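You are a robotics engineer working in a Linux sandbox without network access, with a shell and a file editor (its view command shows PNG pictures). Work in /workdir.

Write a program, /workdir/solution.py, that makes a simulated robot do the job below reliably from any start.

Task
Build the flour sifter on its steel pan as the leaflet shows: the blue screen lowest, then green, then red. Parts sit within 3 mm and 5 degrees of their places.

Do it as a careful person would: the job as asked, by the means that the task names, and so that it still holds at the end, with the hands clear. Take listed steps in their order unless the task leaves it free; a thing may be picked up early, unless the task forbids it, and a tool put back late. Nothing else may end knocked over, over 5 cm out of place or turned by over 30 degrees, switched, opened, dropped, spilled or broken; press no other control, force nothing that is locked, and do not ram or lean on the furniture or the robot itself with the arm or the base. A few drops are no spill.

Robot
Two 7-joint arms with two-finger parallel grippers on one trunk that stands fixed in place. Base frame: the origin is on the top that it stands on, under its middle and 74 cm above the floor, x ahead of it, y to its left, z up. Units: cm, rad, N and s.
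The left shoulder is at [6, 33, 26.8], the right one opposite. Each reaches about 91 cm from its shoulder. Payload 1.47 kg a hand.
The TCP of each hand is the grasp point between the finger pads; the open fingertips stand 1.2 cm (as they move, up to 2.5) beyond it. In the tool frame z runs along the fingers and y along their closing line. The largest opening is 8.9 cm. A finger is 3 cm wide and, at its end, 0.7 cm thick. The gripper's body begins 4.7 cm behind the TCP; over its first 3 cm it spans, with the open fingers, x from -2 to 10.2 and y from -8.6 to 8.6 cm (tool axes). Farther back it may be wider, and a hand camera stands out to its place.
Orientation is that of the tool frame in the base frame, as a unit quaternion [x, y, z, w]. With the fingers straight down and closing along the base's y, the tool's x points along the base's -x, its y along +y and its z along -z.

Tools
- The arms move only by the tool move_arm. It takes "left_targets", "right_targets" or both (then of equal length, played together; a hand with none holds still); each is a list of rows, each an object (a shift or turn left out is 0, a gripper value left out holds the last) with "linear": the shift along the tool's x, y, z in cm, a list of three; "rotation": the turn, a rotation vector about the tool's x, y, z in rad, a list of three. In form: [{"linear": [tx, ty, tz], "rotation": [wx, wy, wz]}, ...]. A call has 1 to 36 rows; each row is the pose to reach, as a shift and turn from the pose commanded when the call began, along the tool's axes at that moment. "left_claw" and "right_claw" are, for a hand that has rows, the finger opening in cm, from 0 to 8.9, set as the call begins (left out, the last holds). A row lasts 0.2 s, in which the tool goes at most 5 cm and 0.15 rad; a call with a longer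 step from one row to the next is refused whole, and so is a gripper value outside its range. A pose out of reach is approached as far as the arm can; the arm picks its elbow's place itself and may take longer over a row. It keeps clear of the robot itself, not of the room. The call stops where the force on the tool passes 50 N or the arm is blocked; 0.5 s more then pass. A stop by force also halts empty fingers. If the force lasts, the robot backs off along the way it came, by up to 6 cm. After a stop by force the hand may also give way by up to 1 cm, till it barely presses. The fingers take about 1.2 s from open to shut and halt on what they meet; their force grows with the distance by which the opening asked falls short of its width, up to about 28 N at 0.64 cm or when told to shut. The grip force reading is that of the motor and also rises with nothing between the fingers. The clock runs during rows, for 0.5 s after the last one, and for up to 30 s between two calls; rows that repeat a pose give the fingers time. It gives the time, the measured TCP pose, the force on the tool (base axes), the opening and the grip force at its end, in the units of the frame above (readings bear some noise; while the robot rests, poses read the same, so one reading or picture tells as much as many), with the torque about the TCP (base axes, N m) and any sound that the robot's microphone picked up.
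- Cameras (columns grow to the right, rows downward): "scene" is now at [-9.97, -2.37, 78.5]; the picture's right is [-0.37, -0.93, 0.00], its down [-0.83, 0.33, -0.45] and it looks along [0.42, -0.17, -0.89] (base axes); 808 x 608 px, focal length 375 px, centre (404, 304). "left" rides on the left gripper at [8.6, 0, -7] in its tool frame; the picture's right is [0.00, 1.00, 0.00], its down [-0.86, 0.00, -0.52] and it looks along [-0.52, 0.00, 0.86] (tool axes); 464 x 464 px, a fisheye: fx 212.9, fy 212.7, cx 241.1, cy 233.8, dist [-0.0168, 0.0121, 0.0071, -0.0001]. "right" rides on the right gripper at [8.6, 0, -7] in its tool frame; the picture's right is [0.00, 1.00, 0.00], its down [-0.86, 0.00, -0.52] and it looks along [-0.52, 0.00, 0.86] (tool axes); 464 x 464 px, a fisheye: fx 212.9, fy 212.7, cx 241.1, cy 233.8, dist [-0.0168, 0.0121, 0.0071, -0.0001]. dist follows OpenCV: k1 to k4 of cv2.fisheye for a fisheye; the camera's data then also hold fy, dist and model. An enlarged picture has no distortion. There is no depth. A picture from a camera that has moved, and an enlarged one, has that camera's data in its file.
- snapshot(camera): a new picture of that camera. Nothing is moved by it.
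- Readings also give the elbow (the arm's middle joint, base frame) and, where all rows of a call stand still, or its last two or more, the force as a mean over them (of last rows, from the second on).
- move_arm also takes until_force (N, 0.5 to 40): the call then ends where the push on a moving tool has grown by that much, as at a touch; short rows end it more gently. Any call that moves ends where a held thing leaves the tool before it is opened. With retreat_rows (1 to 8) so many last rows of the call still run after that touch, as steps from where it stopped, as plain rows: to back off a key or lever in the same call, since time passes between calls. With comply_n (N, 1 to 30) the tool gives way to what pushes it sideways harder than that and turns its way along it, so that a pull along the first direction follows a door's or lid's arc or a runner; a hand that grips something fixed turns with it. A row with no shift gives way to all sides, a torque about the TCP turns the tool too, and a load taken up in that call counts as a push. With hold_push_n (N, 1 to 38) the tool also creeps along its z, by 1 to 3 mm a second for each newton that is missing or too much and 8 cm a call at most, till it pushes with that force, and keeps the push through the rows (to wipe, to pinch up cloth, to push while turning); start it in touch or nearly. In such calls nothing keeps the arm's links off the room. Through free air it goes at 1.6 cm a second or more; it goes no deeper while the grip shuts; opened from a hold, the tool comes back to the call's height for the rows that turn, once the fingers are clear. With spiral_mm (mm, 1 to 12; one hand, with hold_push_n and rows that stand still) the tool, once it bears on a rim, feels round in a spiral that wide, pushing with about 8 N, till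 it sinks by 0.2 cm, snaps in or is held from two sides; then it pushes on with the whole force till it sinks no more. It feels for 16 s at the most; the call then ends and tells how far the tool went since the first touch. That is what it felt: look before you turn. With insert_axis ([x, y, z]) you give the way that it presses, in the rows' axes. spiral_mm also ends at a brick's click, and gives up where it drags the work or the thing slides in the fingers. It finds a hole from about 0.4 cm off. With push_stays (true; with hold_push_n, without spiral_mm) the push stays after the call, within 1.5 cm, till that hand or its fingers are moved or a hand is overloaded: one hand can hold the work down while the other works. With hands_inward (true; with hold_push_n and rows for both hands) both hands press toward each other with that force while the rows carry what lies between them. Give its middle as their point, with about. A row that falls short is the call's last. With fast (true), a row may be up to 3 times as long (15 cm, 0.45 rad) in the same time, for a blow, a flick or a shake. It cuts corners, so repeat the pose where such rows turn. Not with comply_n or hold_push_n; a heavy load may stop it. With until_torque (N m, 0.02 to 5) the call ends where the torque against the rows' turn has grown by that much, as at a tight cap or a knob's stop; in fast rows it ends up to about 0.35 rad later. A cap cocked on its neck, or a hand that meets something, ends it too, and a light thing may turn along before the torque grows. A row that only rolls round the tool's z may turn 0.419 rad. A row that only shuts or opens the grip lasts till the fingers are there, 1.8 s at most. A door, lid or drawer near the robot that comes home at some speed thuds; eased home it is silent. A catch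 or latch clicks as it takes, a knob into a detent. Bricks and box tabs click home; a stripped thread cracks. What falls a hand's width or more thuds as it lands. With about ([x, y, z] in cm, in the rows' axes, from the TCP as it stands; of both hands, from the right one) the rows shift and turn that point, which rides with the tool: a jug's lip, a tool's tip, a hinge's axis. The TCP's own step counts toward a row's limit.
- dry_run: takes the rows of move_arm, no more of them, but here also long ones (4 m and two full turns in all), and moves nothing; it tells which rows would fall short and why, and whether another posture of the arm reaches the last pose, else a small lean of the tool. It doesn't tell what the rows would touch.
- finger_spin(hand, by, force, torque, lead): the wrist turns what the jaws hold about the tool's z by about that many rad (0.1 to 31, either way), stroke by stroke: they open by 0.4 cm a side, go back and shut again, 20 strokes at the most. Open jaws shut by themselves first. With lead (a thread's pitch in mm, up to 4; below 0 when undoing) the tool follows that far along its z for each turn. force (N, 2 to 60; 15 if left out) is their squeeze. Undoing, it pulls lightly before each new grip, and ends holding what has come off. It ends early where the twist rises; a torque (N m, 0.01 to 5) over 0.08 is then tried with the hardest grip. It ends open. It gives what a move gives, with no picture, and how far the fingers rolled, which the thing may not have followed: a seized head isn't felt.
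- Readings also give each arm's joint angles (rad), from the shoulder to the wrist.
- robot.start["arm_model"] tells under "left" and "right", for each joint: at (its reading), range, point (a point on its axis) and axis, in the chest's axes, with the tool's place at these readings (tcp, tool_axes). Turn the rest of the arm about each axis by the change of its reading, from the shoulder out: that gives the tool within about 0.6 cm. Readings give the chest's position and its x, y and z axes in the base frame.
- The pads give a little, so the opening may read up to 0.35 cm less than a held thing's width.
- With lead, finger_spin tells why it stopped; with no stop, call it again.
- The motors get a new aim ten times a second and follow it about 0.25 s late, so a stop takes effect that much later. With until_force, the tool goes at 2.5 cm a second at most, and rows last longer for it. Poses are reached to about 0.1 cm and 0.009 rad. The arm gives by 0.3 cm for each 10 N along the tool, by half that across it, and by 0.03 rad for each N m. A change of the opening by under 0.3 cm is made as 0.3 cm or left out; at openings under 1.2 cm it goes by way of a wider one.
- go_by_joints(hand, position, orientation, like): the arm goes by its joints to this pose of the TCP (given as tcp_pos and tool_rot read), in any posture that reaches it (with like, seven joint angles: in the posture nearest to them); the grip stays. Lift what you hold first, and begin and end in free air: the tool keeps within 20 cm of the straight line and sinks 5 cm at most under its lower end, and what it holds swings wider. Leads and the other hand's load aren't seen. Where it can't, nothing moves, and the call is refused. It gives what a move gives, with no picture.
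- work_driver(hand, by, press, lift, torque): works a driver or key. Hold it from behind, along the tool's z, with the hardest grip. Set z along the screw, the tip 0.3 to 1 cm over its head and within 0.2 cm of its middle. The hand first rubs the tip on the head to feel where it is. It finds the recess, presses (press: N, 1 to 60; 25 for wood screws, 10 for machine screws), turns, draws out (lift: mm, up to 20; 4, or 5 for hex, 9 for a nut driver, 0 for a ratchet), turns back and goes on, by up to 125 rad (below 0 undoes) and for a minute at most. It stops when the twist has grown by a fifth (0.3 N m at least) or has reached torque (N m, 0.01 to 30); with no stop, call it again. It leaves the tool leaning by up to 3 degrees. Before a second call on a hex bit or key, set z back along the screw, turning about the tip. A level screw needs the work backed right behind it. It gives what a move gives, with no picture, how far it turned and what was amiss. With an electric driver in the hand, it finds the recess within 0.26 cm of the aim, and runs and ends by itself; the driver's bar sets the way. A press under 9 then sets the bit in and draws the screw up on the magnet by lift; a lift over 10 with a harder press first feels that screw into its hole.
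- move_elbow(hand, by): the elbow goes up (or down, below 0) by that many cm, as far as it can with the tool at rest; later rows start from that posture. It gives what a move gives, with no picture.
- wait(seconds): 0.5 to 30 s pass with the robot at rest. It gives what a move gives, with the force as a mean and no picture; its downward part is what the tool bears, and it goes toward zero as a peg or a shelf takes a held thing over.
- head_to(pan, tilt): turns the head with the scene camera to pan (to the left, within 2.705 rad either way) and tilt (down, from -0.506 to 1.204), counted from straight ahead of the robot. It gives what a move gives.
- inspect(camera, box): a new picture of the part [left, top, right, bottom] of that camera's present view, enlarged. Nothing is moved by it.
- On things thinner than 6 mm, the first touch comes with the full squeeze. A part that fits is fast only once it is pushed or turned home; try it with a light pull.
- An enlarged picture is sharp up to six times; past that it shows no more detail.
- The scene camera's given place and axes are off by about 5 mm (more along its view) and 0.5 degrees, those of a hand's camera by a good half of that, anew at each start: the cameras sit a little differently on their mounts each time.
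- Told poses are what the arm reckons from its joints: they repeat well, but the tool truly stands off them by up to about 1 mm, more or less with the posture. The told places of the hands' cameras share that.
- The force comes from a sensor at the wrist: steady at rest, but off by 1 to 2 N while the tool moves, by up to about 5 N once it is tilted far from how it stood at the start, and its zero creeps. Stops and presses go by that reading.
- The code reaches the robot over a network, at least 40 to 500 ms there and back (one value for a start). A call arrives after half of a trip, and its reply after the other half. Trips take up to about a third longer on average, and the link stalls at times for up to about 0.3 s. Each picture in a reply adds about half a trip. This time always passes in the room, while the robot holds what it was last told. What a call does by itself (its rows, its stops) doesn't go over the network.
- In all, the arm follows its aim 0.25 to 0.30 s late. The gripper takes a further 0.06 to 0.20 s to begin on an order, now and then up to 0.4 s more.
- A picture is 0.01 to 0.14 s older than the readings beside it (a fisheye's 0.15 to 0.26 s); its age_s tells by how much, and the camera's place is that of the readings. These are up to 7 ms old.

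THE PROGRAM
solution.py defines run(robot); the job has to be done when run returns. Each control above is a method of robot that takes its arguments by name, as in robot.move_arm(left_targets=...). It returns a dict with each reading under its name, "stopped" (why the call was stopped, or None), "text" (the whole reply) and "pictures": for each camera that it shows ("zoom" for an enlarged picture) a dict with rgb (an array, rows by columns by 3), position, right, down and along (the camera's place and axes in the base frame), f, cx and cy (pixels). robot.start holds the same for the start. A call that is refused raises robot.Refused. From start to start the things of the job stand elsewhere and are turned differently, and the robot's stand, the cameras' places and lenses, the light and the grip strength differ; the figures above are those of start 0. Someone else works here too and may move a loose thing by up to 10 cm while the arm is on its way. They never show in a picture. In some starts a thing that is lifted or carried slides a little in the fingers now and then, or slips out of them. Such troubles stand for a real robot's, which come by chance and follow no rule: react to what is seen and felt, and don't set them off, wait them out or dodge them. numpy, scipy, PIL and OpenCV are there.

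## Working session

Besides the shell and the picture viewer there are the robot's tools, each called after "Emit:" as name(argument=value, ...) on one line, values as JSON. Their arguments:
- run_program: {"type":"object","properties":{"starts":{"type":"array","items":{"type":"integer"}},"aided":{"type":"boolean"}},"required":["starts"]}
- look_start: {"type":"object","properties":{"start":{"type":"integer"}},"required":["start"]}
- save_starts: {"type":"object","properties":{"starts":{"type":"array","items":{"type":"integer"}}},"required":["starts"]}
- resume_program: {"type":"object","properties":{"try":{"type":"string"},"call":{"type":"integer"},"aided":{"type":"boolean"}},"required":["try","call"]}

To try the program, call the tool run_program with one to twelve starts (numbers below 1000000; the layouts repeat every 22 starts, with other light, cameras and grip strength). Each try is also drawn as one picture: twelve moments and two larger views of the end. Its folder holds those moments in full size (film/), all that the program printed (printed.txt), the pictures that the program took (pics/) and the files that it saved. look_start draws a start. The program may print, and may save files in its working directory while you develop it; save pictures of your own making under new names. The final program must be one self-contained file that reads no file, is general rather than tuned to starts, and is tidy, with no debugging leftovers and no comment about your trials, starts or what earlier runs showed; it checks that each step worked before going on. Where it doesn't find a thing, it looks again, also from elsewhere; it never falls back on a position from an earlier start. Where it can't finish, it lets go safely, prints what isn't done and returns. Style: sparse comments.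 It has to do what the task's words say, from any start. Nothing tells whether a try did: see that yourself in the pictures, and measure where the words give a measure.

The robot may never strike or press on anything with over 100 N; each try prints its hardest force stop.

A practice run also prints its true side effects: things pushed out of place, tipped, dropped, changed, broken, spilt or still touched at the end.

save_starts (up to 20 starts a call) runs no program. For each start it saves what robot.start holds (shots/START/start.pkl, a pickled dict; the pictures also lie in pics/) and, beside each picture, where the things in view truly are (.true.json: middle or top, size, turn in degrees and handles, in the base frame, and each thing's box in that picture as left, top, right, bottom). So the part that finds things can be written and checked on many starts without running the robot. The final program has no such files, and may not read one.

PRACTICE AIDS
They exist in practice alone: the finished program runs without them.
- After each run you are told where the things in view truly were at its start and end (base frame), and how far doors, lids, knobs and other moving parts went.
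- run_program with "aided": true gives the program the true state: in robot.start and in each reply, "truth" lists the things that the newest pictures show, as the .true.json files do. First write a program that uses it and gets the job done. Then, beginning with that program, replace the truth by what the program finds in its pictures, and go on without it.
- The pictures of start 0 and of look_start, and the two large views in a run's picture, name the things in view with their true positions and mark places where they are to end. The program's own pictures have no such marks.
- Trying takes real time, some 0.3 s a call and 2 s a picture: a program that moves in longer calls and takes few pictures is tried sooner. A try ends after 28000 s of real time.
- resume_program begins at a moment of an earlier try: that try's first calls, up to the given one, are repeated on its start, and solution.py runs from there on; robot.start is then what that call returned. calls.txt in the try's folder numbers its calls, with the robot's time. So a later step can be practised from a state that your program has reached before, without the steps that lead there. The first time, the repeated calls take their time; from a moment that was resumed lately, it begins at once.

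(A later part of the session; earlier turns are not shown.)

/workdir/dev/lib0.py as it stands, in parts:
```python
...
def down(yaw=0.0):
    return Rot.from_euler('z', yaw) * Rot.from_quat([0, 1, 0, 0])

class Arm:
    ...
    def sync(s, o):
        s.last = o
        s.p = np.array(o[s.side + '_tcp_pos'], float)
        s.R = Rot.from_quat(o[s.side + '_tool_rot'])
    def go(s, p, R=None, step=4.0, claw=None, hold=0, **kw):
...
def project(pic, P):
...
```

```bash
cd /workdir; ls runs/003_start0 runs/003_start0/pics | tr '\n' ' '; cat runs/003_start0/calls.txt | cut -c1-250; cut -c1-300 runs/003_start0/printed.txt | head -70
```

```text
runs/003_start0: calls.txt film film.png pics printed.txt solution.py  runs/003_start0/pics: 000_left.json 000_left.png 000_right.json 000_right.png 000_scene.json 000_scene.png 002_scene.json 002_scene.png 003_zoom.json 003_zoom.png 004_zoom.json 004_zoom.png 005_zoom.json 005_zoom.png 006_zoom.json 006_zoom.png 007_zoom.json 007_zoom.png 008_zoom.json 008_zoom.png 009_zoom.json 009_zoom.png 013_right.json 013_right.png 014_zoom.json 014_zoom.png 017_right.json 017_right.png 018_zoom.json 018_zoom.png 020_right.json 020_right.png 021_zoom.json 021_zoom.png 024_right.json 024_right.png 025_zoom.json 025_zoom.png 027_right.json 027_right.png 028_zoom.json 028_zoom.png 031_right.json 031_right.png 032_zoom.json 032_zoom.png 034_right.json 034_right.png 035_zoom.json 035_zoom.png 037_right.json 037_right.png 038_zoom.json 038_zoom.png 1 2.9 s move_arm
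2 3.1 s snapshot
3 3.6 s inspect
4 4.0 s inspect
5 4.4 s inspect
6 4.8 s inspect
7 5.2 s inspect
8 5.7 s inspect
9 6.1 s inspect
10 8.8 s move_arm
11 11.7 s move_arm
12 11.9 s snapshot
13 12.3 s inspect
14 14.3 s move_arm
15 14.6 s snapshot
16 15.0 s inspect
17 16.9 s move_arm
18 17.3 s snapshot
19 17.7 s inspect
20 20.2 s move_arm
21 20.5 s snapshot
22 20.9 s inspect
23 23.1 s move_arm
24 23.5 s snapshot
25 23.9 s inspect
26 27.2 s move_arm
27 27.5 s snapshot
28 27.9 s inspect
29 29.1 s move_arm
30 29.3 s snapshot
31 29.8 s inspect
32 30.9 s move_arm
33 31.2 s snapshot
34 31.6 s inspect
[{'name': 'sifter pan', 'centre': [36.4, -22.3, 1.8], 'size': [8.8, 8.8, 3.6], 'yaw': -92.0, 'tilt': 0, 'foot_top_z': [0.0, 3.6]}, {'name': 'sieve frame', 'centre': [11.9, -6.0, 2.0], 'size': [8.8, 8.8, 4.0], 'yaw': -95.0, 'tilt': 0, 'foot_top_z': [0.0, 4.0]}, {'name': 'fine screen', 'centre': [34.2
time_s: 2.9
left_tcp_pos: [34.96, 34.98, 34.96]
left_tool_rot: [0.0, 1.0, -0.001, 0.0]
left_wrist_force: [0.0, 0.0, -0.1]
left_moment: [0.01, 0.0, -0.01]
left_opening: 8.88
left_grip_force: 0.2
left_joint angles: [0.407, -0.681, -0.318, 2.248, -0.195, 1.552, -2.981]
left_elbow: [-6.71, 40.3, 52.7]
right_tcp_pos: [18.69, -70.94, 27.74]
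right_tool_rot: [-0.001, 1.0, 0.001, -0.001]
right_wrist_force: [-0.1, 0.0, 0.0]
right_moment: [-0.01, -0.02, 0.01]
right_opening: 8.88
right_grip_force: 0.0
right_joint angles: [-1.223, -0.258, -0.023, 2.166, -0.007, 1.236, 1.897]
right_elbow: [5.1, -30.81, 56.5]
left joints allow a turn about the tool's z of: [1.396, -6.283]
chest position: [-0.01, -0.0, 26.8]
chest axes: [[1.0, 0.0001, 0.0], [-0.0001, 1.0, 0.0], [0.0, 0.0, 1.0]]
head pan, tilt: [-0.374, 1.1]
dict_keys(['stopped', 'text', 'time_s', 'left_tcp_pos', 'left_tool_rot', 'left_wrist_force', 'left_moment', 'left_opening', 'left_grip_force', 'left_joint angles', 'left_elbow', 'right_tcp_pos', 'right_tool_rot', 'right_wrist_force', 'right_moment', 'right_opening', 'right_grip_force', 'right_joint 
taken
3.51 times; it has an f, cx and cy of its own {'position': array([-9.97, -2.37, 78.5 ]), 'right': array([-0.3654, -0.9308,  0.    ]), 'down': array([-0.8294,  0.3256, -0.4541]), 'along': array([ 0.4227, -0.1659, -0.891 ]), 'f': 1319.4, 'cx': 512.9, 'cy': 847.0, 'age_s': 0.021} (608, 808, 3)
7.60 times; it has an f, cx and cy of its own {'position': array([-9.97, -2.37, 78.5 ]), 'right': array([-0.3654, -0.9308,  0.    ]), 'down': array([-0.8294,  0.3256, -0.4541]), 'along': array([ 0.4227, -0.1659, -0.891 ]), 'f': 2853.2, 'cx': 943.6, 'cy': 1702.4, 'age_s': 0.017} (608, 808, 3)
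7.60 times; it has an f, cx and cy of its own {'position': array([-9.97, -2.37, 78.5 ]), 'right': array([-0.3654, -0.9308,  0.    ]), 'down': array([-0.8294,  0.3256, -0.4541]), 'along': array([ 0.4227, -0.1659, -0.891 ]), 'f': 2853.2, 'cx': 320.4, 'cy': 1854.4, 'age_s': 0.035} (608, 808, 3)
6.76 times; it has an f, cx and cy of its own {'position': array([-9.97, -2.37, 78.5 ]), 'right': array([-0.3654, -0.9308,  0.    ]), 'down': array([-0.8294,  0.3256, -0.4541]), 'along': array([ 0.4227, -0.1659, -0.891 ]), 'f': 2536.1, 'cx': 883.6, 'cy': 1040.4, 'age_s': 0.044} (608, 808, 3)
7.60 times; it has an f, cx and cy of its own {'position': array([-9.97, -2.37, 78.5 ]), 'right': array([-0.3654, -0.9308,  0.    ]), 'down': array([-0.8294,  0.3256, -0.4541]), 'along': array([ 0.4227, -0.1659, -0.891 ]), 'f': 2853.2, 'cx': 320.4, 'cy': 1322.4, 'age_s': 0.039} (608, 808, 3)
8.51 times; it has an f, cx and cy of its own {'position': array([-9.97, -2.37, 78.5 ]), 'right': array([-0.3654, -0.9308,  0.    ]), 'down': array([-0.8294,  0.3256, -0.4541]), 'along': array([ 0.4227, -0.1659, -0.891 ]), 'f': 3193.0, 'cx': 161.6, 'cy': 678.2, 'age_s': 0.034} (608, 808, 3)
6.08 times; it has an f, cx and cy of its own {'position': array([-9.97, -2.37, 78.5 ]), 'right': array([-0.3654, -0.9308,  0.    ]), 'down': array([-0.8294,  0.3256, -0.4541]), 'along': array([ 0.4227, -0.1659, -0.891 ]), 'f': 2282.5, 'cx': 732.3, 'cy': -6.1, 'age_s': 0.043} (608, 808, 3)
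[36.4, -22.3, 1.8] 2.77 times; it has an f, cx and cy of its own {'position': array([ 27.77, -22.38,  16.06]), 'right': array([-0.0022,  1.    ,  0.0016]), 'down': array([0.8571, 0.0011, 0.5151]), 'along': array([ 0.5151,  0.0025, -0.8571]), 'f': 590.7, 'cx': 232.0, 'cy': 231.1, 'age_s': 0.26} (464,
[34.2, -33.4, 1.1] 2.49 times; it has an f, cx and cy of its own {'position': array([ 25.55, -33.45,  13.99]), 'right': array([-0.002 ,  1.    ,  0.0028]), 'down': array([8.570e-01, 3.000e-04, 5.154e-01]), 'along': array([ 0.5154,  0.0034, -0.857 ]), 'f': 530.5, 'cx': 232.2, 'cy': 200.0, 'age_s': 0.
[46.0, -34.3, 1.5] 2.64 times; it has an f, cx and cy of its own {'position': array([ 34.32, -34.35,  13.97]), 'right': array([-0.002 ,  1.    ,  0.0018]), 'down': array([8.568e-01, 8.000e-04, 5.157e-01]), 'along': array([ 0.5157,  0.0026, -0.8568]), 'f': 561.4, 'cx': 233.8, 'cy': 88.9, 'age_s': 0.2
[38.8, -55.5, 0.8] 2.15 times; it has an f, cx and cy of its own {'position': array([ 30.07, -55.57,  11.96]), 'right': array([-0.0022,  1.    ,  0.0037]), 'down': array([ 0.8562, -0.    ,  0.5166]), 'along': array([ 0.5166,  0.0042, -0.8562]), 'f': 456.8, 'cx': 232.1, 'cy': 160.1, 'age_s': 0.259} (
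[31.4, -45.6, 1.1] 2.50 times; it has an f, cx and cy of its own {'position': array([ 22.81, -45.65,  13.99]), 'right': array([-0.002 ,  1.    ,  0.0039]), 'down': array([ 8.564e-01, -3.000e-04,  5.163e-01]), 'along': array([ 0.5163,  0.0044, -0.8564]), 'f': 531.2, 'cx': 235.3, 'cy': 203.0, 'age_s':
[24.8, 1.8, 2.0] 1.77 times; it has an f, cx and cy of its own {'position': array([ 17.93, -10.88,  15.48]), 'right': array([-4.0e-04,  1.0e+00,  4.7e-03]), 'down': array([ 0.8572, -0.0022,  0.5149]), 'along': array([ 0.5149,  0.0042, -0.8572]), 'f': 377.4, 'cx': -153.6, 'cy': 273.9, 'age_s': 0.249}
[24.8, 1.8, 2.0] 1.77 times; it has an f, cx and cy of its own {'position': array([ 17.93, -10.89,  15.47]), 'right': array([-5.0e-04,  1.0e+00,  4.5e-03]), 'down': array([ 0.8572, -0.0019,  0.515 ]), 'along': array([ 0.515 ,  0.0041, -0.8571]), 'f': 377.4, 'cx': -153.6, 'cy': 273.9, 'age_s': 0.246}
[43.8, 2.6, 0.8] 3.51 times; it has an f, cx and cy of its own {'position': array([ 17.93, -10.89,  15.47]), 'right': array([-5.0e-04,  1.0e+00,  4.5e-03]), 'down': array([ 0.8572, -0.0019,  0.515 ]), 'along': array([ 0.515 ,  0.0041, -0.8572]), 'f': 746.4, 'cx': -194.2, 'cy': -230.3, 'age_s': 0.243
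```

View /workdir/runs/003_start0/film.png

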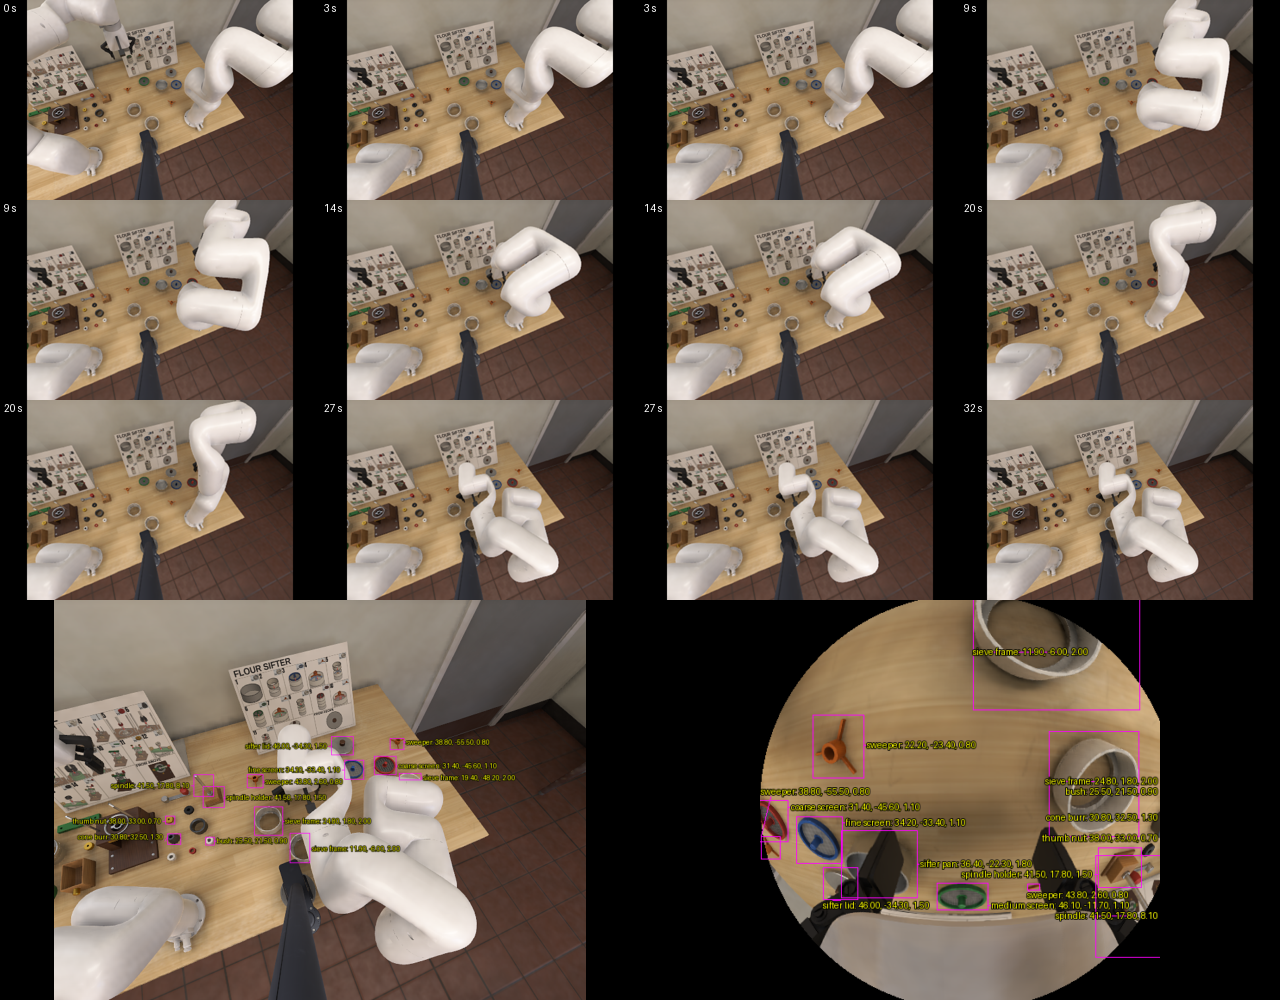

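```bash
cd /workdir; cat > dev/mont.py <<'E'
import sys
from PIL import Image, ImageDraw
def mont(files, cols, out='m.png', scale=1.0):
    ims=[Image.open(f).convert('RGB') for f in files]
    if scale!=1: ims=[i.resize((int(i.width*scale),int(i.height*scale)),Image.LANCZOS) for i in ims]
    w=max(i.width for i in ims);h=max(i.height for i in ims)
    rows=(len(ims)+cols-1)//cols
    W=Image.new('RGB',(w*cols,h*rows))
    for k,im in enumerate(ims):
        ImageDraw.Draw(im).text((3,3),files[k].split('/')[-1],fill=(255,255,0))
        W.paste(im,((k%cols)*w,(k//cols)*h))
    W.save(out)
if __name__=='__main__':
    mont(sys.argv[4:],int(sys.argv[2]),sys.argv[1],float(sys.argv[3]))
E
P=runs/003_start0/pics; python3 dev/mont.py m.png 2 1 $P/00[4-9]_zoom.png; python3 dev/mont.py m2.png 3 1 $P/0{14,18,21,25,28,32}_zoom.png
```

```text
(no output)
```

View /workdir/m.png

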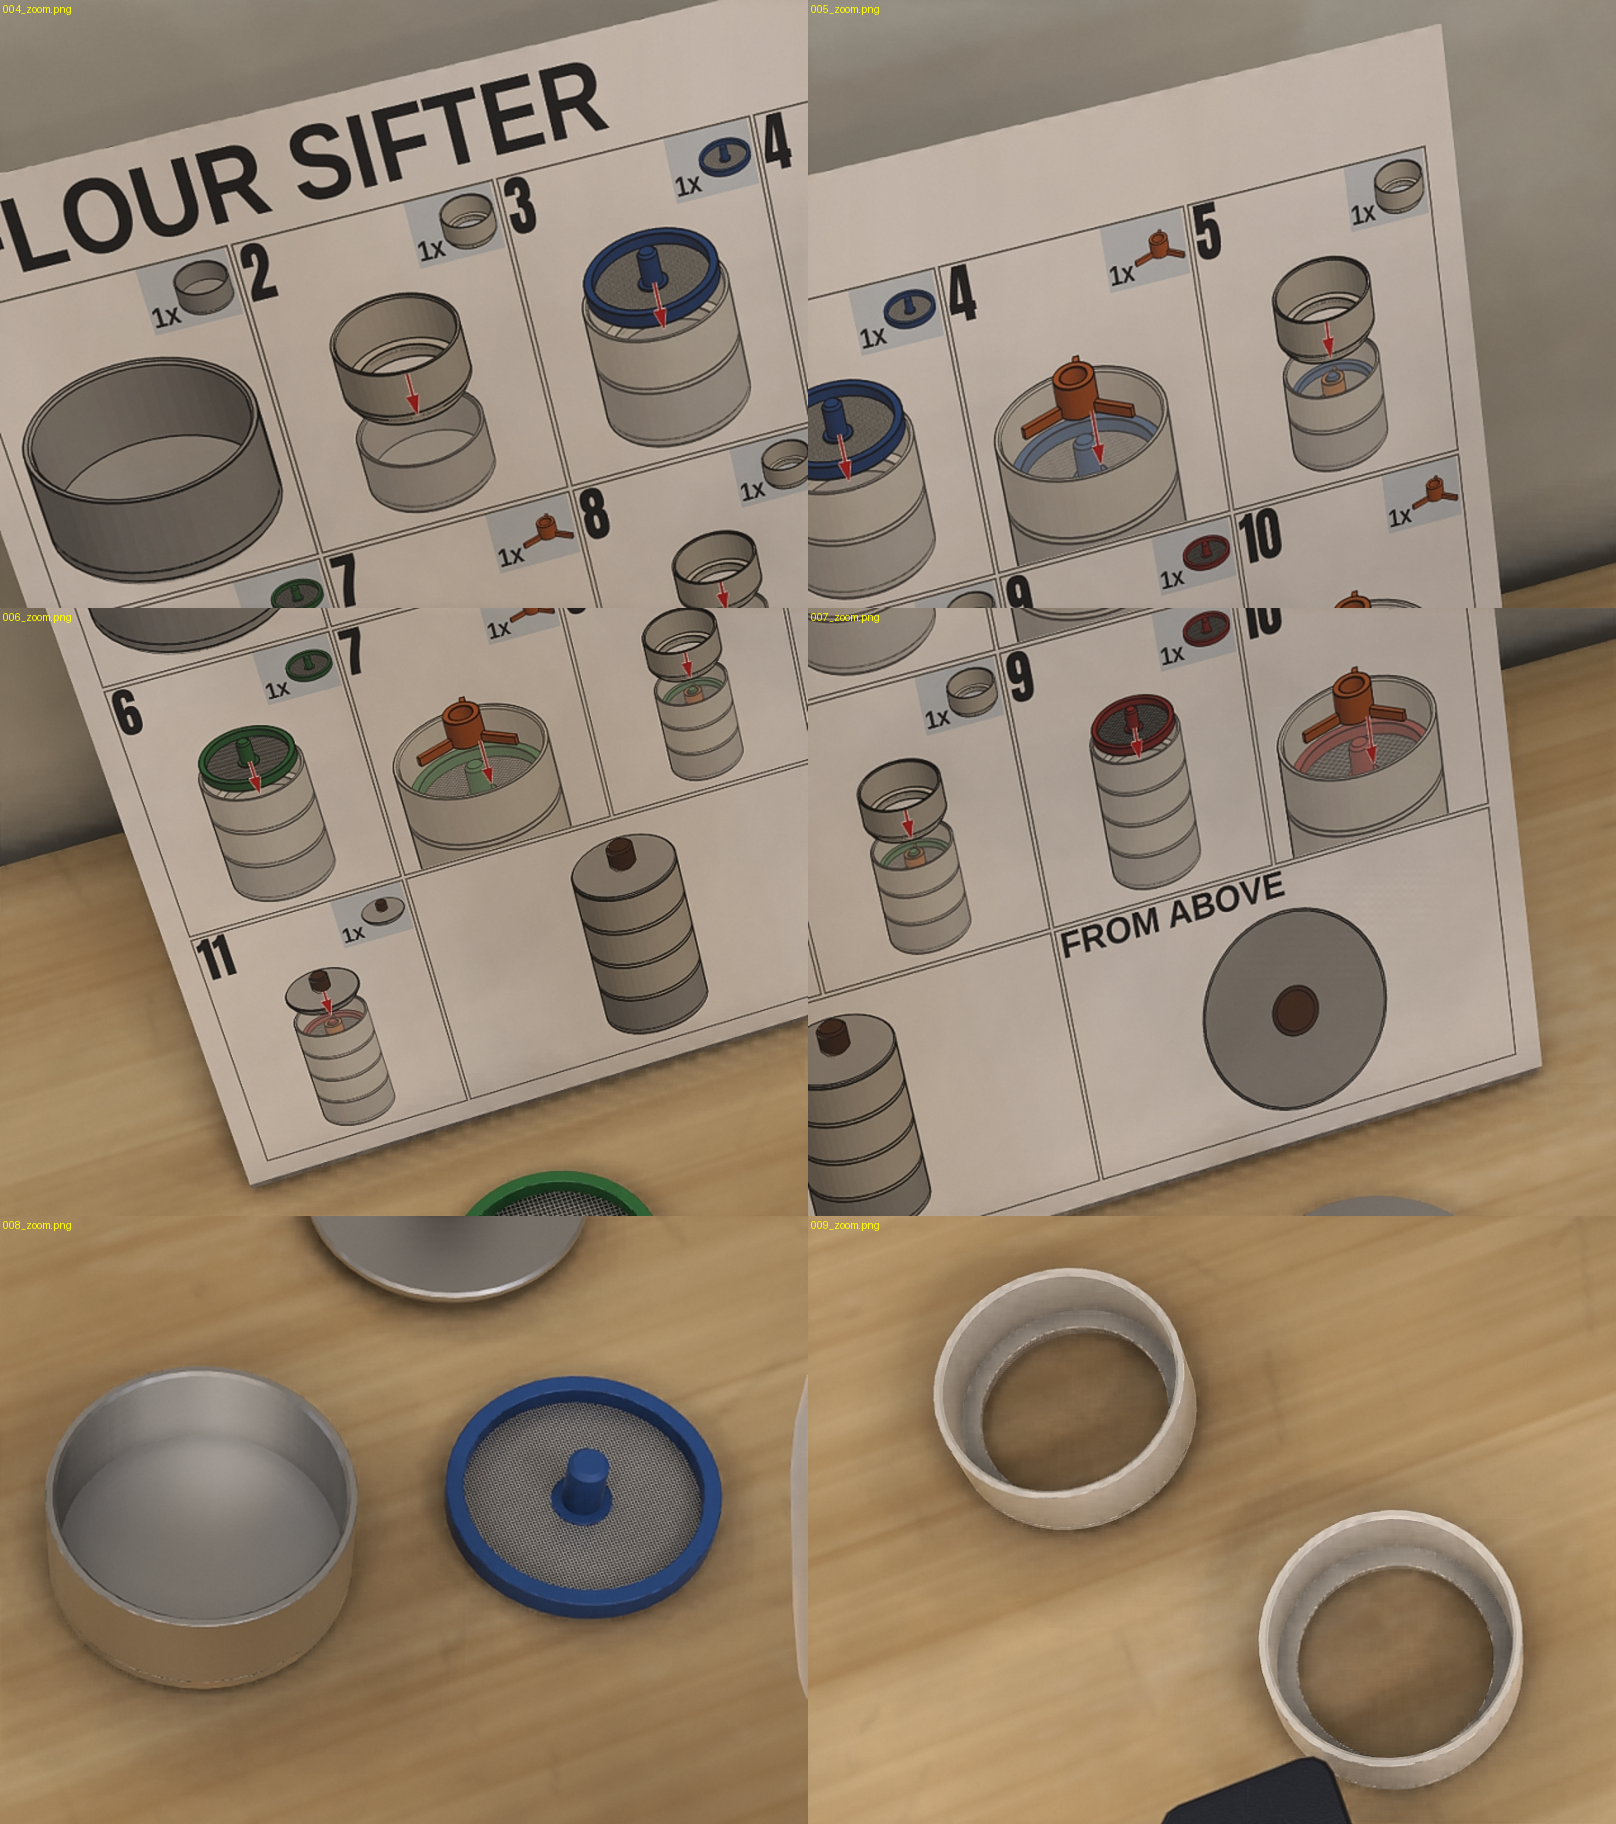

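View /workdir/m2.png

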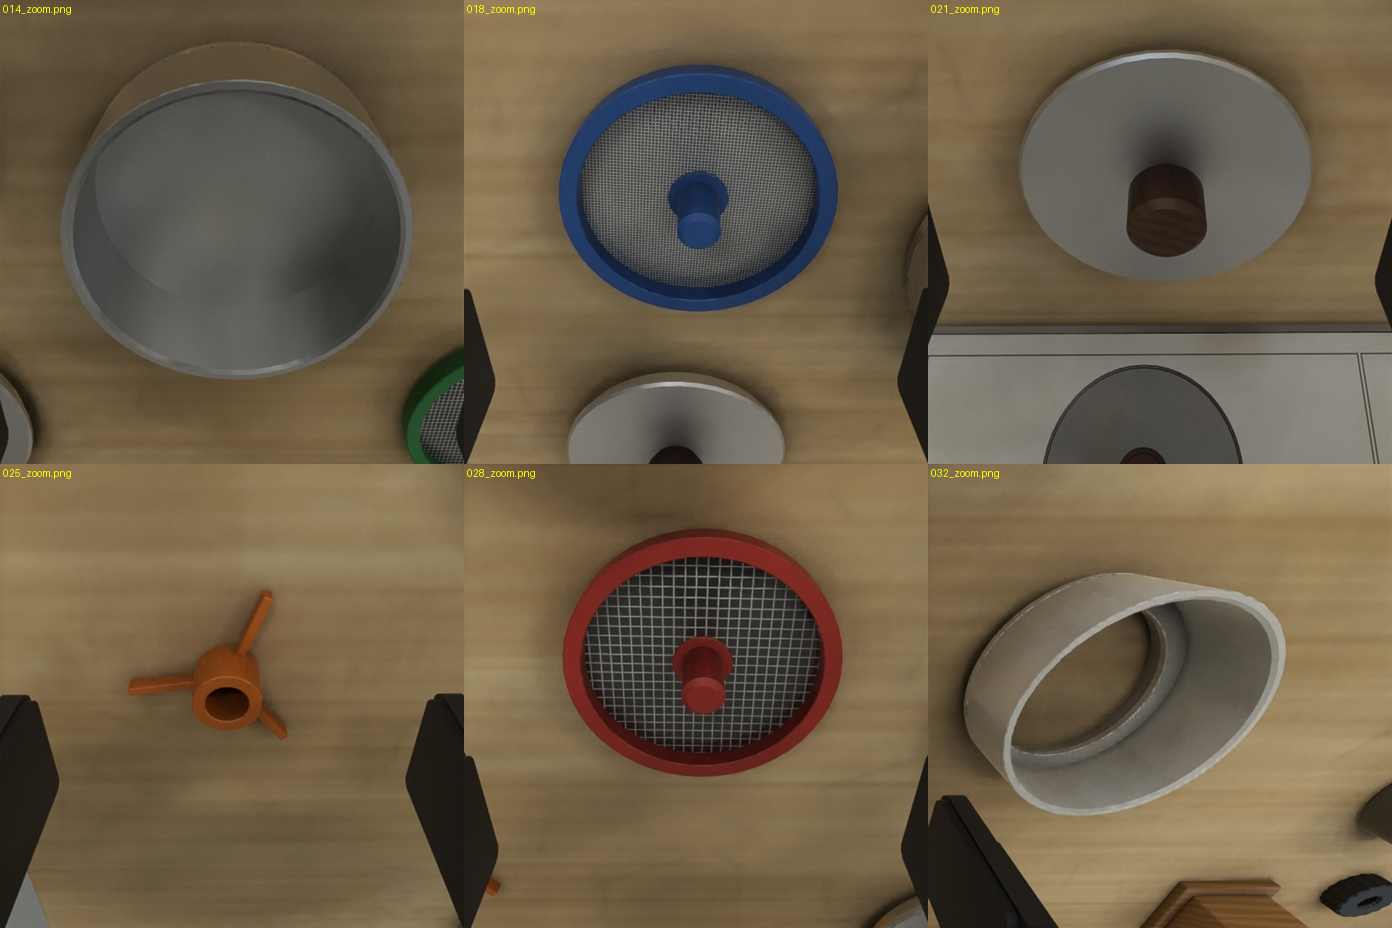

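```bash
cd /workdir; cat > dev/kin.py <<'E'
class Kin:
    def __init__(s, start, side):
        m = start['arm_model'][side]
        s.q0 = np.array(m['at']); s.lim = np.array(m['range'])
        s.pt = np.array(m['point']) + np.array(start['chest position']); s.ax = np.array(m['axis'])
        s.ax /= np.linalg.norm(s.ax, axis=1)[:, None]
        s.tcp = np.array(m['tcp']) + np.array(start['chest position'])
        s.R0 = Rot.from_matrix(np.array(m['tool_axes']).T)
    def fk(s, q):
        R, t = Rot.identity(), np.zeros(3); pts, axs = [], []
        for i in range(7):
            pts.append(R.apply(s.pt[i]) + t); axs.append(R.apply(s.ax[i]))
            r = Rot.from_rotvec(s.ax[i] * (q[i] - s.q0[i]))
            t = t + R.apply(s.pt[i] - r.apply(s.pt[i])); R = R * r
        return R.apply(s.tcp) + t, R * s.R0, np.array(pts), np.array(axs)
    def ik(s, p, R, q):
        q = np.array(q, float); free = [0, 1, 3, 4, 5, 6]
        for _ in range(60):
            c, Rc, pts, axs = s.fk(q)
            e = np.r_[np.array(p) - c, 30 * (R * Rc.inv()).as_rotvec()]
            if np.linalg.norm(e) < 1e-3: return q
            J = np.r_[np.cross(axs, c - pts).T, 30 * axs.T][:, free]
            d = J.T @ np.linalg.solve(J @ J.T + 1.0 * np.eye(6), e)
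            q[free] += d * min(1, 0.4 / np.abs(d).max())
        return None
E
cat dev/lib0.py dev/kin.py > dev/t.py; cat >> dev/t.py <<'E'
np.set_printoptions(precision=2,suppress=True,linewidth=200)
st=pickle.load(open('shots/0/start.pkl','rb'))
for side in ('left','right'):
    K=Kin(st,side)
    p,R,pts,axs=K.fk(np.zeros(7)); print(side,p,R.as_matrix().T); print(np.c_[pts,axs])
    y=33 if side=='left' else -33
    for r in (18,22,26,30,40,50,60,66,70):
        for z in (3,20):
            q=K.ik([6+r,y,z],down(np.pi),[0,0,0,1,0,1,0])
            if side=='right': print(r,z,q, None if q is None else K.fk(q)[2][[3,5]].ravel())
for s in range(24):
    st=pickle.load(open(f'shots/{s}/start.pkl','rb')); print(s,st['left_joint angles'],st['right_joint angles'],st['left_tool_rot'])
E
python3 dev/t.py
```

```text
left [ -4.13  33.   115.03] [[-1. -0. -0.]
 [ 0. -1. -0.]
 [-0. -0.  1.]]
[[  5.99  33.    26.8    0.     0.    -1.  ]
 [  5.99  33.    26.8   -0.     1.     0.  ]
 [  5.99  33.    56.1    0.     0.    -1.  ]
 [ 11.24  33.    56.11  -0.     1.    -0.  ]
 [  3.49  33.    90.35  -0.     0.    -1.  ]
 [  3.49  33.    90.35  -0.     1.     0.  ]
 [ -4.12  33.   100.05   0.     0.    -1.  ]]
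right [ -4.11 -32.99 115.02] [[-1.  0. -0.]
 [-0. -1. -0.]
 [-0. -0.  1.]]
[[  5.99 -33.    26.8    0.     0.     1.  ]
 [  5.99 -33.    26.8   -0.     1.     0.  ]
 [  5.99 -33.    56.1   -0.     0.     1.  ]
 [ 11.24 -33.    56.1   -0.     1.    -0.  ]
 [  3.49 -33.    90.34  -0.     0.     1.  ]
 [  3.49 -33.    90.34  -0.     1.     0.  ]
 [ -4.11 -33.   100.04  -0.    -0.     1.  ]]
18 3 [-0.   -0.65  0.    3.26  0.    0.53 -0.  ] [ -7.64 -32.99  53.27  16.4  -33.    27.68]
18 20 [-0.   -1.15  0.    2.91  0.    1.38 -0.  ] [-18.69 -32.99  43.45  16.4  -33.    44.68]
22 3 [-0.   -0.4   0.    3.12  0.    0.42 -0.  ] [ -0.57 -33.    55.84  20.4  -33.    27.68]
22 20 [-0.   -0.94  0.    2.84  0.    1.24 -0.  ] [-14.51 -32.99  48.38  20.4  -33.    44.68]
26 3 [-0.   -0.23  0.    2.99  0.    0.38 -0.  ] [  4.39 -33.    56.53  24.4  -33.    27.68]
26 20 [-0.   -0.74  0.    2.74  0.    1.14 -0.  ] [ -9.95 -32.99  51.94  24.4  -33.    44.68]
30 3 [-0.   -0.1   0.    2.85  0.    0.39 -0.  ] [  8.32 -33.    56.48  28.4  -33.    27.68]
30 20 [-0.   -0.57  0.    2.64  0.    1.07 -0.  ] [ -5.36 -33.    54.32  28.4  -33.    44.68]
40 3 [-0.    0.17  0.    2.51  0.    0.47 -0.  ] [ 16.1  -33.    54.8   38.4  -33.    27.68]
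40 20 [-0.   -0.2   0.    2.34  0.    1.   -0.  ] [  5.37 -33.    56.56  38.4  -33.    44.68]
50 3 [-0.    0.41  0.    2.12  0.    0.6  -0.  ] [ 22.61 -33.    51.5   48.4  -33.    27.68]
50 20 [-0.    0.13  0.    1.97  0.    1.04 -0.  ] [ 14.91 -33.    55.2   48.4  -33.    44.68]
60 3 [-0.    0.68  0.    1.67  0.    0.79 -0.  ] [ 28.57 -33.    46.2   58.4  -33.    27.68]
60 20 [-0.    0.46  0.    1.5   0.    1.18 -0.  ] [ 23.8  -33.    50.65  58.4  -33.    44.68]
66 3 [-0.    0.89  0.    1.3   0.    0.95 -0.  ] [ 32.02 -33.    41.24  64.4  -33.    27.68]
66 20 [-0.    0.72  0.    1.09  0.    1.33 -0.  ] [ 29.3  -33.    45.32  64.4  -33.    44.68]
70 3 [-0.    1.08  0.    0.95 -0.    1.11 -0.  ] [ 34.3  -33.    36.01  68.4  -33.    27.68]
70 20 None None
0 [0.546, 0.209, 0.208, 1.574, -0.044, 1.363, -2.382] [-1.223, -0.258, -0.023, 2.166, -0.007, 1.236, 1.897] [0.0, 1.0, 0.0, 0.0]
1 [0.492, -0.056, 0.047, 2.025, 0.003, 1.173, -2.604] [1.311, -0.583, -1.065, 2.21, -0.525, 1.281, -2.651] [-0.001, 1.0, 0.0, 0.0]
2 [0.808, 0.147, 0.099, 1.539, -0.014, 1.456, -2.234] [-0.897, -0.794, 0.314, 2.602, 0.23, 1.314, 2.409] [0.0, 1.0, -0.001, 0.0]
3 [0.695, -0.236, -0.031, 1.972, -0.007, 1.405, -2.477] [-1.002, -0.562, 0.716, 2.159, 0.36, 1.436, 2.724] [0.0, 1.0, 0.0, 0.0]
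4 [0.808, -0.201, -0.113, 2.035, -0.023, 1.307, -2.44] [1.26, -0.794, -0.745, 2.288, -0.506, 1.506, -2.421] [0.0, 1.0, 0.0, -0.001]
5 [0.396, 0.145, 0.309, 1.738, -0.045, 1.265, -2.428] [-1.037, -0.593, 0.606, 2.234, 0.326, 1.422, 2.574] [0.001, 1.0, 0.0, 0.0]
6 [0.496, -0.035, 0.059, 1.995, 0.002, 1.182, -2.588] [-1.026, -0.623, 0.822, 2.239, 0.45, 1.377, 2.74] [0.0, 1.0, 0.0, 0.0]
7 [0.386, 0.063, 0.237, 1.936, -0.016, 1.147, -2.513] [1.285, -0.787, -0.698, 2.147, -0.475, 1.641, -2.428] [-0.001, 1.0, 0.0, 0.0]
8 [0.557, -0.126, 0.159, 1.871, 0.021, 1.395, -2.429] [1.288, -0.766, -0.716, 2.168, -0.473, 1.599, -2.428] [0.0, 1.0, 0.0, 0.0]
9 [0.396, 0.075, 0.239, 1.888, -0.019, 1.18, -2.498] [-1.257, -0.389, 0.756, 2.257, 0.284, 1.189, 2.494] [-0.002, 1.0, 0.0, 0.0]
10 [0.695, -0.208, -0.017, 2.066, -0.003, 1.283, -2.461] [1.037, -0.754, -0.744, 2.217, -0.48, 1.534, -2.676] [0.0, 1.0, 0.0, 0.0]
11 [0.565, -0.11, 0.161, 2.019, 0.017, 1.232, -2.421] [1.206, -0.672, -0.934, 2.262, -0.538, 1.354, -2.623] [0.0, 1.0, 0.001, 0.0]
12 [0.267, 0.234, 0.412, 1.555, -0.098, 1.374, -2.449] [-1.185, -0.361, 0.771, 2.077, 0.257, 1.337, 2.632] [-0.002, 1.0, 0.002, 0.001]
13 [0.632, 0.356, 0.225, 1.538, -0.082, 1.257, -2.272] [-1.124, -0.412, 0.527, 2.173, 0.209, 1.337, 2.459] [0.0, 1.0, 0.0, 0.0]
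14 [0.695, -0.234, -0.028, 1.974, -0.007, 1.4, -2.473] [1.286, -0.777, -0.698, 2.149, -0.473, 1.632, -2.429] [0.0, 1.0, -0.001, 0.001]
15 [0.552, 0.209, 0.197, 1.443, -0.04, 1.492, -2.395] [-1.031, -0.454, 0.468, 2.248, 0.204, 1.309, 2.48] [-0.001, 1.0, 0.0, 0.0]
16 [0.567, 0.314, 0.244, 1.674, -0.08, 1.164, -2.309] [-0.939, -0.625, 0.433, 2.285, 0.253, 1.442, 2.527] [0.0, 1.0, 0.0, 0.0]
17 [0.042, 0.298, 0.515, 1.607, -0.152, 1.276, -2.559] [1.302, -0.747, -0.714, 2.131, -0.461, 1.616, -2.429] [0.0, 1.0, 0.0, 0.0]
18 [0.59, 0.314, 0.236, 1.587, -0.077, 1.25, -2.302] [-1.161, -0.382, 0.637, 2.115, 0.23, 1.342, 2.531] [0.0, 1.0, 0.0, 0.0]
19 [0.567, -0.12, 0.154, 1.974, 0.019, 1.286, -2.426] [1.246, -0.85, -0.675, 2.194, -0.494, 1.665, -2.429] [0.0, 1.0, 0.0, 0.0]
20 [0.698, -0.204, -0.016, 1.988, -0.003, 1.358, -2.459] [-0.976, -0.625, 0.757, 2.307, 0.426, 1.34, 2.716] [-0.001, 1.0, 0.0, 0.0]
21 [0.86, -0.295, -0.202, 2.129, -0.061, 1.302, -2.459] [1.29, -0.759, -0.77, 2.278, -0.503, 1.475, -2.41] [0.0, 1.0, 0.0, 0.0]
22 [0.757, 0.054, 0.086, 1.838, -0.005, 1.25, -2.299] [-0.979, -0.445, 0.346, 2.342, 0.155, 1.223, 2.423] [0.0, 1.0, 0.0, 0.0]
23 [0.696, -0.215, -0.021, 2.026, -0.003, 1.33, -2.464] [1.171, -0.681, -0.848, 2.285, -0.501, 1.375, -2.59] [0.0, 1.0, 0.0, 0.0]
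```

```bash
cd /workdir; cat dev/lib0.py dev/kin.py > solution.py; cat >> solution.py <<'E'

def save(name, pic):
    pickle.dump(pic, open(name + '.pkl', 'wb'))

def run(robot):
    np.set_printoptions(precision=2,suppress=True,linewidth=200)
    L, R = Arm(robot, 'left'), Arm(robot, 'right')
    K = Kin(robot.start, 'right')
    L.go([30, 50, 35])
    q = K.ik([40,-33,25], down(np.pi), [0,0,0,2.2,0,1.1,0])
    o = robot.go_by_joints(hand='right', position=[40,-33,25], orientation=list(down(np.pi).as_quat()), like=list(q))
    print(q); print(o['text']); R.sync(o)
    for P, yaw in (([40,0,12],180),([40,0,12],270),([30,20,12],270),([14,0,12],180),([10,10,12],180),([10,-15,12],180),([30,-10,12],180),([25,-35,10],180),([22,-48,10],180),([40,-33,12],180),([40,-33,12],90),([40,-5,12],90),([40,-5,20],180)):
        d = R.R.inv().apply(np.array(P) - R.p); w = (R.R.inv() * down(np.radians(yaw))).as_rotvec()
        o = robot.dry_run(right_targets=[dict(linear=list(d), rotation=list(w))])
        print('DRY', {k: v for k, v in o.items()})
        o = R.go(P, down(np.radians(yaw)))
        print(P, yaw, o['time_s'], o['right_tcp_pos'], o['right_tool_rot'], o['right_joint angles'], o['right_wrist_force'], [l for l in o['text'].split('\n') if not l.startswith(('left','right_','chest','head','time'))])
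        R.sync(o)
    cam = robot.start['pictures']['scene']
    P = np.array([32,-5,35.]); ray = P - cam['position']; ray /= np.linalg.norm(ray)
    z = np.array([0,1.,0]); z -= ray * (z @ ray); z /= np.linalg.norm(z)
    def shot(name, half=9, back=3):
        o = R.last
        Rm = Rot.from_quat(o['right_tool_rot']); p = np.array(o['right_tcp_pos'])
        u, v = project(cam, p - back * Rm.apply([0,0,1]))
        w = half * 375 / 59
        pic = robot.inspect(camera='scene', box=[int(u-w*1.33), int(v-w), int(u+w*1.33), int(v+w)])['pictures']['zoom']
        pic.update(tcp=p, quat=o['right_tool_rot'], opening=o['right_opening']); save(name, pic)
        print(name, p, o['right_opening'], o['right_grip_force'], o['right_joint angles'])
    R.go([35,-5,30])
    R.go(P, Rot.from_matrix(np.c_[ray, np.cross(z, ray), z]), hold=2)
    for c in (8.9, 6, 4, 3, 2, 0.3):
        R.go(P, claw=c, hold=7); shot(f'front{c}', 10)
    shot('frontw', 16, 12)
    R.go(P, R.R * Rot.from_rotvec([0,0,np.pi/2]), hold=2)
    shot('side', 13, 5)
    shot('sidew', 18, 12)
E
```

```text
(no output)
```

Emit:
run_program(starts=[1])

```text
start 1: the program ran to its end; ended at 72 s after 46 calls; force stops 0; side effects: none; picture: runs/004_start1/film.png
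truly, at the start (base frame, cm): sifter pan middle [41.8, 5.8, 1.8], turned -1.0 degrees; sieve frame middle [24.6, 12.0, 2.0], turned 87.0 degrees; fine screen middle [29.6, -8.1, 1.1], turned 80.0 degrees; sweeper middle [44.7, 16.9, 0.8], turned 58.0 degrees; sieve frame middle [13.5, -13.4, 2.0], turned 167.0 degrees; medium screen middle [23.1, 26.8, 1.1], turned 49.0 degrees; sweeper middle [47.4, -19.4, 0.8], turned 119.0 degrees; sieve frame middle [42.0, 30.9, 2.0], turned -154.0 degrees; coarse screen middle [31.5, -27.7, 1.1], turned -99.0 degrees; sweeper middle [28.8, 2.4, 0.8], turned 172.0 degrees; sifter lid middle [46.6, -6.7, 1.5], turned -84.0 degrees; flour sifter leaflet middle [63.4, 2.0, 13.3], turned -90.0 degrees; spindle middle [41.5, 42.8, 8.1], turned -90.0 degrees; light switch rocker middle [73.4, -50.0, 45.3], turned to 7.0 degrees (shut -7.0, open 7.0); spindle holder middle [41.5, 42.8, 1.5], turned -90.0 degrees
truly, at the end (base frame, cm): sifter pan middle [41.8, 5.8, 1.8], turned -1.0 degrees; sieve frame middle [24.6, 12.0, 2.0], turned 87.0 degrees; fine screen middle [29.6, -8.1, 1.1], turned 80.0 degrees; sweeper middle [44.7, 16.9, 0.8], turned 58.0 degrees; sieve frame middle [13.5, -13.4, 2.0], turned 167.0 degrees; medium screen middle [23.1, 26.8, 1.1], turned 49.0 degrees; sweeper middle [47.4, -19.4, 0.8], turned 119.0 degrees; sieve frame middle [42.0, 30.9, 2.0], turned -154.0 degrees; coarse screen middle [31.5, -27.7, 1.1], turned -99.0 degrees; sweeper middle [28.8, 2.4, 0.8], turned 172.0 degrees; sifter lid middle [46.6, -6.7, 1.5], turned -84.0 degrees; spindle middle [41.5, 42.8, 8.1], turned -90.0 degrees; ring burr middle [31.8, 49.0, 1.2], turned -90.0 degrees; bush middle [25.5, 46.5, 0.9], turned -90.0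 degrees; cone burr middle [30.8, 57.5, 1.3], turned -90.0 degrees; spacer middle [24.5, 52.5, 0.5], turned -90.0 degrees
truly, parts that move: light switch rocker turns from -7 (shut) to 7 (open) degrees: 7 at the start, 7 to 7 on the way, 7 at the end
1, -0.003, 0.001] [0.014, -0.948, -0.166, 3.128, -0.166, 0.969, 0.009] [0.2, -0.2, -0.4] ["right joints allow a turn about the tool's z of: [3.142, -3.84]"]
DRY {'stopped': None, 'text': 'every row is in reach', 'every row is in reach': '', 'pictures': {}}
[22, -48, 10] 180 31.2 [21.94, -48.08, 9.94] [1.0, 0.002, 0.002, -0.003] [-0.372, -0.824, -0.501, 3.042, -0.454, 0.911, -0.442] [0.2, -0.6, -0.3] ["right joints allow a turn about the tool's z of: [4.189, -3.142]"]
DRY {'stopped': None, 'text': 'every row is in reach', 'every row is in reach': '', 'pictures': {}}
[40, -33, 12] 180 34.1 [39.93, -33.09, 11.95] [1.0, -0.003, -0.001, 0.002] [0.143, -0.269, -0.148, 2.658, -0.063, 0.75, 0.054] [0.0, -0.2, 0.0] ["right joints allow a turn about the tool's z of: [3.142, -3.84]"]
DRY {'stopped': None, 'text': 'every row is in reach', 'every row is in reach': '', 'pictures': {}}
[40, -33, 12] 90 38.1 [40.13, -32.88, 11.91] [0.709, -0.705, -0.002, -0.001] [-0.066, -0.258, 0.07, 2.651, 0.031, 0.749, 1.543] [-0.1, -0.2, 0.0] ["right joints allow a turn about the tool's z of: [1.571, -5.411]"]
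DRY {'stopped': None, 'text': 'every row is in reach', 'every row is in reach': '', 'pictures': {}}
[40, -5, 12] 90 41.2 [40.06, -5.05, 11.98] [-0.705, 0.709, -0.002, 0.001] [0.209, 0.065, 0.482, 2.311, -0.051, 0.77, 2.302] [-0.2, -0.1, -0.2] ["right joints allow a turn about the tool's z of: [0.698, -5.411]"]
DRY {'stopped': None, 'text': 'every row is in reach', 'every row is in reach': '', 'pictures': {}}
[40, -5, 20] 180 45.2 [40.02, -4.92, 19.97] [1.0, 0.002, 0.001, 0.001] [0.218, -0.07, 0.464, 2.196, 0.035, 1.009, 0.66] [-0.1, -0.2, -0.2] ["right joints allow a turn about the tool's z of: [2.269, -3.665]"]
front8.9 [32.04 -5.04 35.02] 8.88 0.0 [0.374, -0.688, -0.122, 2.824, 1.639, 1.206, 0.218]
front6 [32.04 -5.04 35.02] 6.0 0.0 [0.374, -0.688, -0.122, 2.824, 1.639, 1.206, 0.218]
front4 [32.04 -5.04 35.02] 4.0 0.0 [0.374, -0.688, -0.122, 2.824, 1.639, 1.206, 0.218]
front3 [32.04 -5.04 35.01] 3.0 0.0 [0.374, -0.688, -0.122, 2.824, 1.639, 1.206, 0.218]
front2 [32.04 -5.04 35.01] 2.0 0.0 [0.374, -0.688, -0.122, 2.824, 1.639, 1.206, 0.218]
front0.3 [32.04 -5.04 35.  ] 0.4 0.0 [0.374, -0.688, -0.122, 2.824, 1.639, 1.206, 0.218]
frontw [32.04 -5.04 35.  ] 0.4 0.0 [0.374, -0.688, -0.122, 2.824, 1.639, 1.206, 0.218]
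side [32.09 -5.03 34.99] 0.4 0.0 [0.4, -0.682, -0.145, 2.822, 1.634, 1.196, 1.789]
sidew [32.09 -5.03 34.99] 0.4 0.0 [0.4, -0.682, -0.145, 2.822, 1.634, 1.196, 1.789]
```

```bash
cd /workdir; grep -v '^left\|^chest\|^head' runs/004_start1/printed.txt | cut -c1-420 | head -30; cat dev/lib0.py > dev/t.py; cat >> dev/t.py <<'E'
import glob
from PIL import Image
fs=[]
for n in ['front8.9','front4','front2','front0.3','frontw','side']:
    pic=pickle.load(open(glob.glob(f'runs/004_start1/**/{n}.pkl',recursive=True)[0],'rb'))
    R=Rot.from_quat(pic['quat']); S=30 if n not in('frontw',) else 18
    a,b=np.meshgrid((np.arange(660)-330)/S,(np.arange(480)-110)/S)
    T=np.stack([a*0,a,-b],-1) if n.startswith('front') else np.stack([a+4,a*0,-b],-1)
    uv=project(pic,pic['tcp']+R.apply(T.reshape(-1,3))).reshape(480,660,2).astype(np.float32)
    im=cv2.remap(pic['rgb'],uv[...,0],uv[...,1],cv2.INTER_LINEAR)
    im=(255*(im/255.)**.6).astype(np.uint8)
    off=0 if n.startswith('front') else 4
    for k in range(-20,21):
        for j in range(-4,22):
            cv2.circle(im,(330+(k-off)*S,110+j*S),1 if (k%5 or j%5) else 3,(255,0,0) if k and j else (0,255,255),-1)
    Image.fromarray(im).save(f'/tmp/{n}.png'); fs.append(f'/tmp/{n}.png')
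import sys; sys.path.insert(0,'dev')
from mont import mont
mont(fs,2)
E
python3 dev/t.py
```

```text
[-0.   -0.46  0.    2.42  0.    1.18 -0.  ]
time_s: 7.9
right_tcp_pos: [40.03, -33.0, 25.02]
right_tool_rot: [1.0, -0.002, 0.001, 0.001]
right_wrist_force: [0.1, -0.1, -0.1]
right_moment: [0.01, 0.01, 0.0]
right_opening: 8.88
right_grip_force: 0.1
right_joint angles: [0.0, -0.459, 0.002, 2.416, 0.0, 1.183, 0.003]
right_elbow: [-2.3, -33.0, 55.41]
DRY {'stopped': None, 'text': 'every row is in reach', 'every row is in reach': '', 'pictures': {}}
[40, 0, 12] 180 10.7 [39.81, 0.06, 12.05] [1.0, 0.004, -0.002, -0.002] [0.3, 0.173, 0.482, 2.185, -0.105, 0.806, 0.843] [-0.1, -0.3, -0.2] ["right joints allow a turn about the tool's z of: [2.269, -4.538]"]
DRY {'stopped': None, 'text': 'every row is in reach', 'every row is in reach': '', 'pictures': {}}
[40, 0, 12] 270 14.1 [39.99, -0.01, 12.03] [0.708, 0.706, -0.001, -0.001] [0.159, 0.194, 0.627, 2.178, -0.155, 0.813, -0.684] [-0.2, -0.1, 0.2] ["right joints allow a turn about the tool's z of: [3.84, -2.967]"]
DRY {'stopped': None, 'text': 'every row is in reach', 'every row is in reach': '', 'pictures': {}}
[30, 20, 12] 270 16.2 [30.09, 19.98, 11.85] [0.709, 0.705, 0.001, 0.003] [0.637, 0.571, 0.614, 1.696, -0.387, 0.998, -0.173] [0.2, -0.7, 0.5] ["right joints allow a turn about the tool's z of: [3.491, -3.142]"]
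DRY {'stopped': None, 'text': 'every row is in reach', 'every row is in reach': '', 'pictures': {}}
[14, 0, 12] 180 19.5 [14.0, -0.09, 11.95] [1.0, 0.002, 0.001, -0.002] [0.688, -0.34, 0.661, 2.658, 0.297, 0.773, 1.103] [-0.2, -0.3, -0.1] ["right joints allow a turn about the tool's z of: [2.443, -4.363]"]
DRY {'stopped': None, 'text': 'every row is in reach', 'every row is in reach': '', 'pictures': {}}
[10, 10, 12] 180 21.2 [9.97, 10.02, 12.09] [1.0, -0.001, 0.0, 0.0] [0.628, 0.049, 0.853, 2.337, -0.052, 0.773, 1.518] [0.0, -0.1, -0.1] ["right joints allow a turn about the tool's z of: [1.396, -5.236]"]
DRY {'stopped': None, 'text': 'every row is in reach', 'every row is in reach': '', 'pictures': {}}
[10, -15, 12] 180 23.5 [10.09, -15.02, 12.03] [1.0, 0.0, 0.0, 0.0] [0.979, -1.136, 0.459, 3.096, 0.452, 1.176, 1.0] [0.0, -0.2, 0.4] ["right joints allow a turn about the tool's z of: [0.698, -5.411]"]
DRY {'stopped': None, 'text': 'every row is in reach', 'every row is in reach': '', 'pictures': {}}
[30, -10, 12] 180 26.4 [29.97, -9.94, 11.91] [1.0, 0.0, 0.0, 0.002] [0.463, -0.302, 0.314, 2.677, 0.129, 0.759, 0.668] [-0.2, -0.2, -0.2] ["right joints allow a turn about the tool's z of: [3.142, -4.538]"]
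DRY {'stopped': None, 'text': 'every row is in reach', 'every row is in reach': '', 'pictures': {}}
[25, -35, 10] 180 29.5 [25.17, -34.99, 10.06] [1.0, 0.001, -0.003, 0.001] [0.014, -0.948, -0.166, 3.128, -0.166, 0.969, 0.009] [0.2, -0.2, -0.4] ["right joints allow a turn about the tool's z of: [3.142, -3.84]"]
DRY {'stopped': None, 'text': 'every row is in reach', 'every row is in reach': '', 'pictures': {}}
[22, -48, 10] 180 31.2 [21.94, -48.08, 9.94] [1.0, 0.002, 0.002, -0.003] [-0.372, -0.824, -0.501, 3.042, -0.454, 0.911, -0.442] [0.2, -0.6, -0.3] ["right joints allow a turn about the tool's z of: [4.189, -3.142]"]
DRY {'stopped': None, 'text': 'every row is in reach', 'every row is in reach': '', 'pictures': {}}
[40, -33, 12] 180 34.1 [39.93, -33.09, 11.95] [1.0, -0.003, -0.001, 0.002] [0.143, -0.269, -0.148, 2.658, -0.063, 0.75, 0.054] [0.0, -0.2, 0.0] ["right joints allow a turn about the tool's z of: [3.142, -3.84]"]
```

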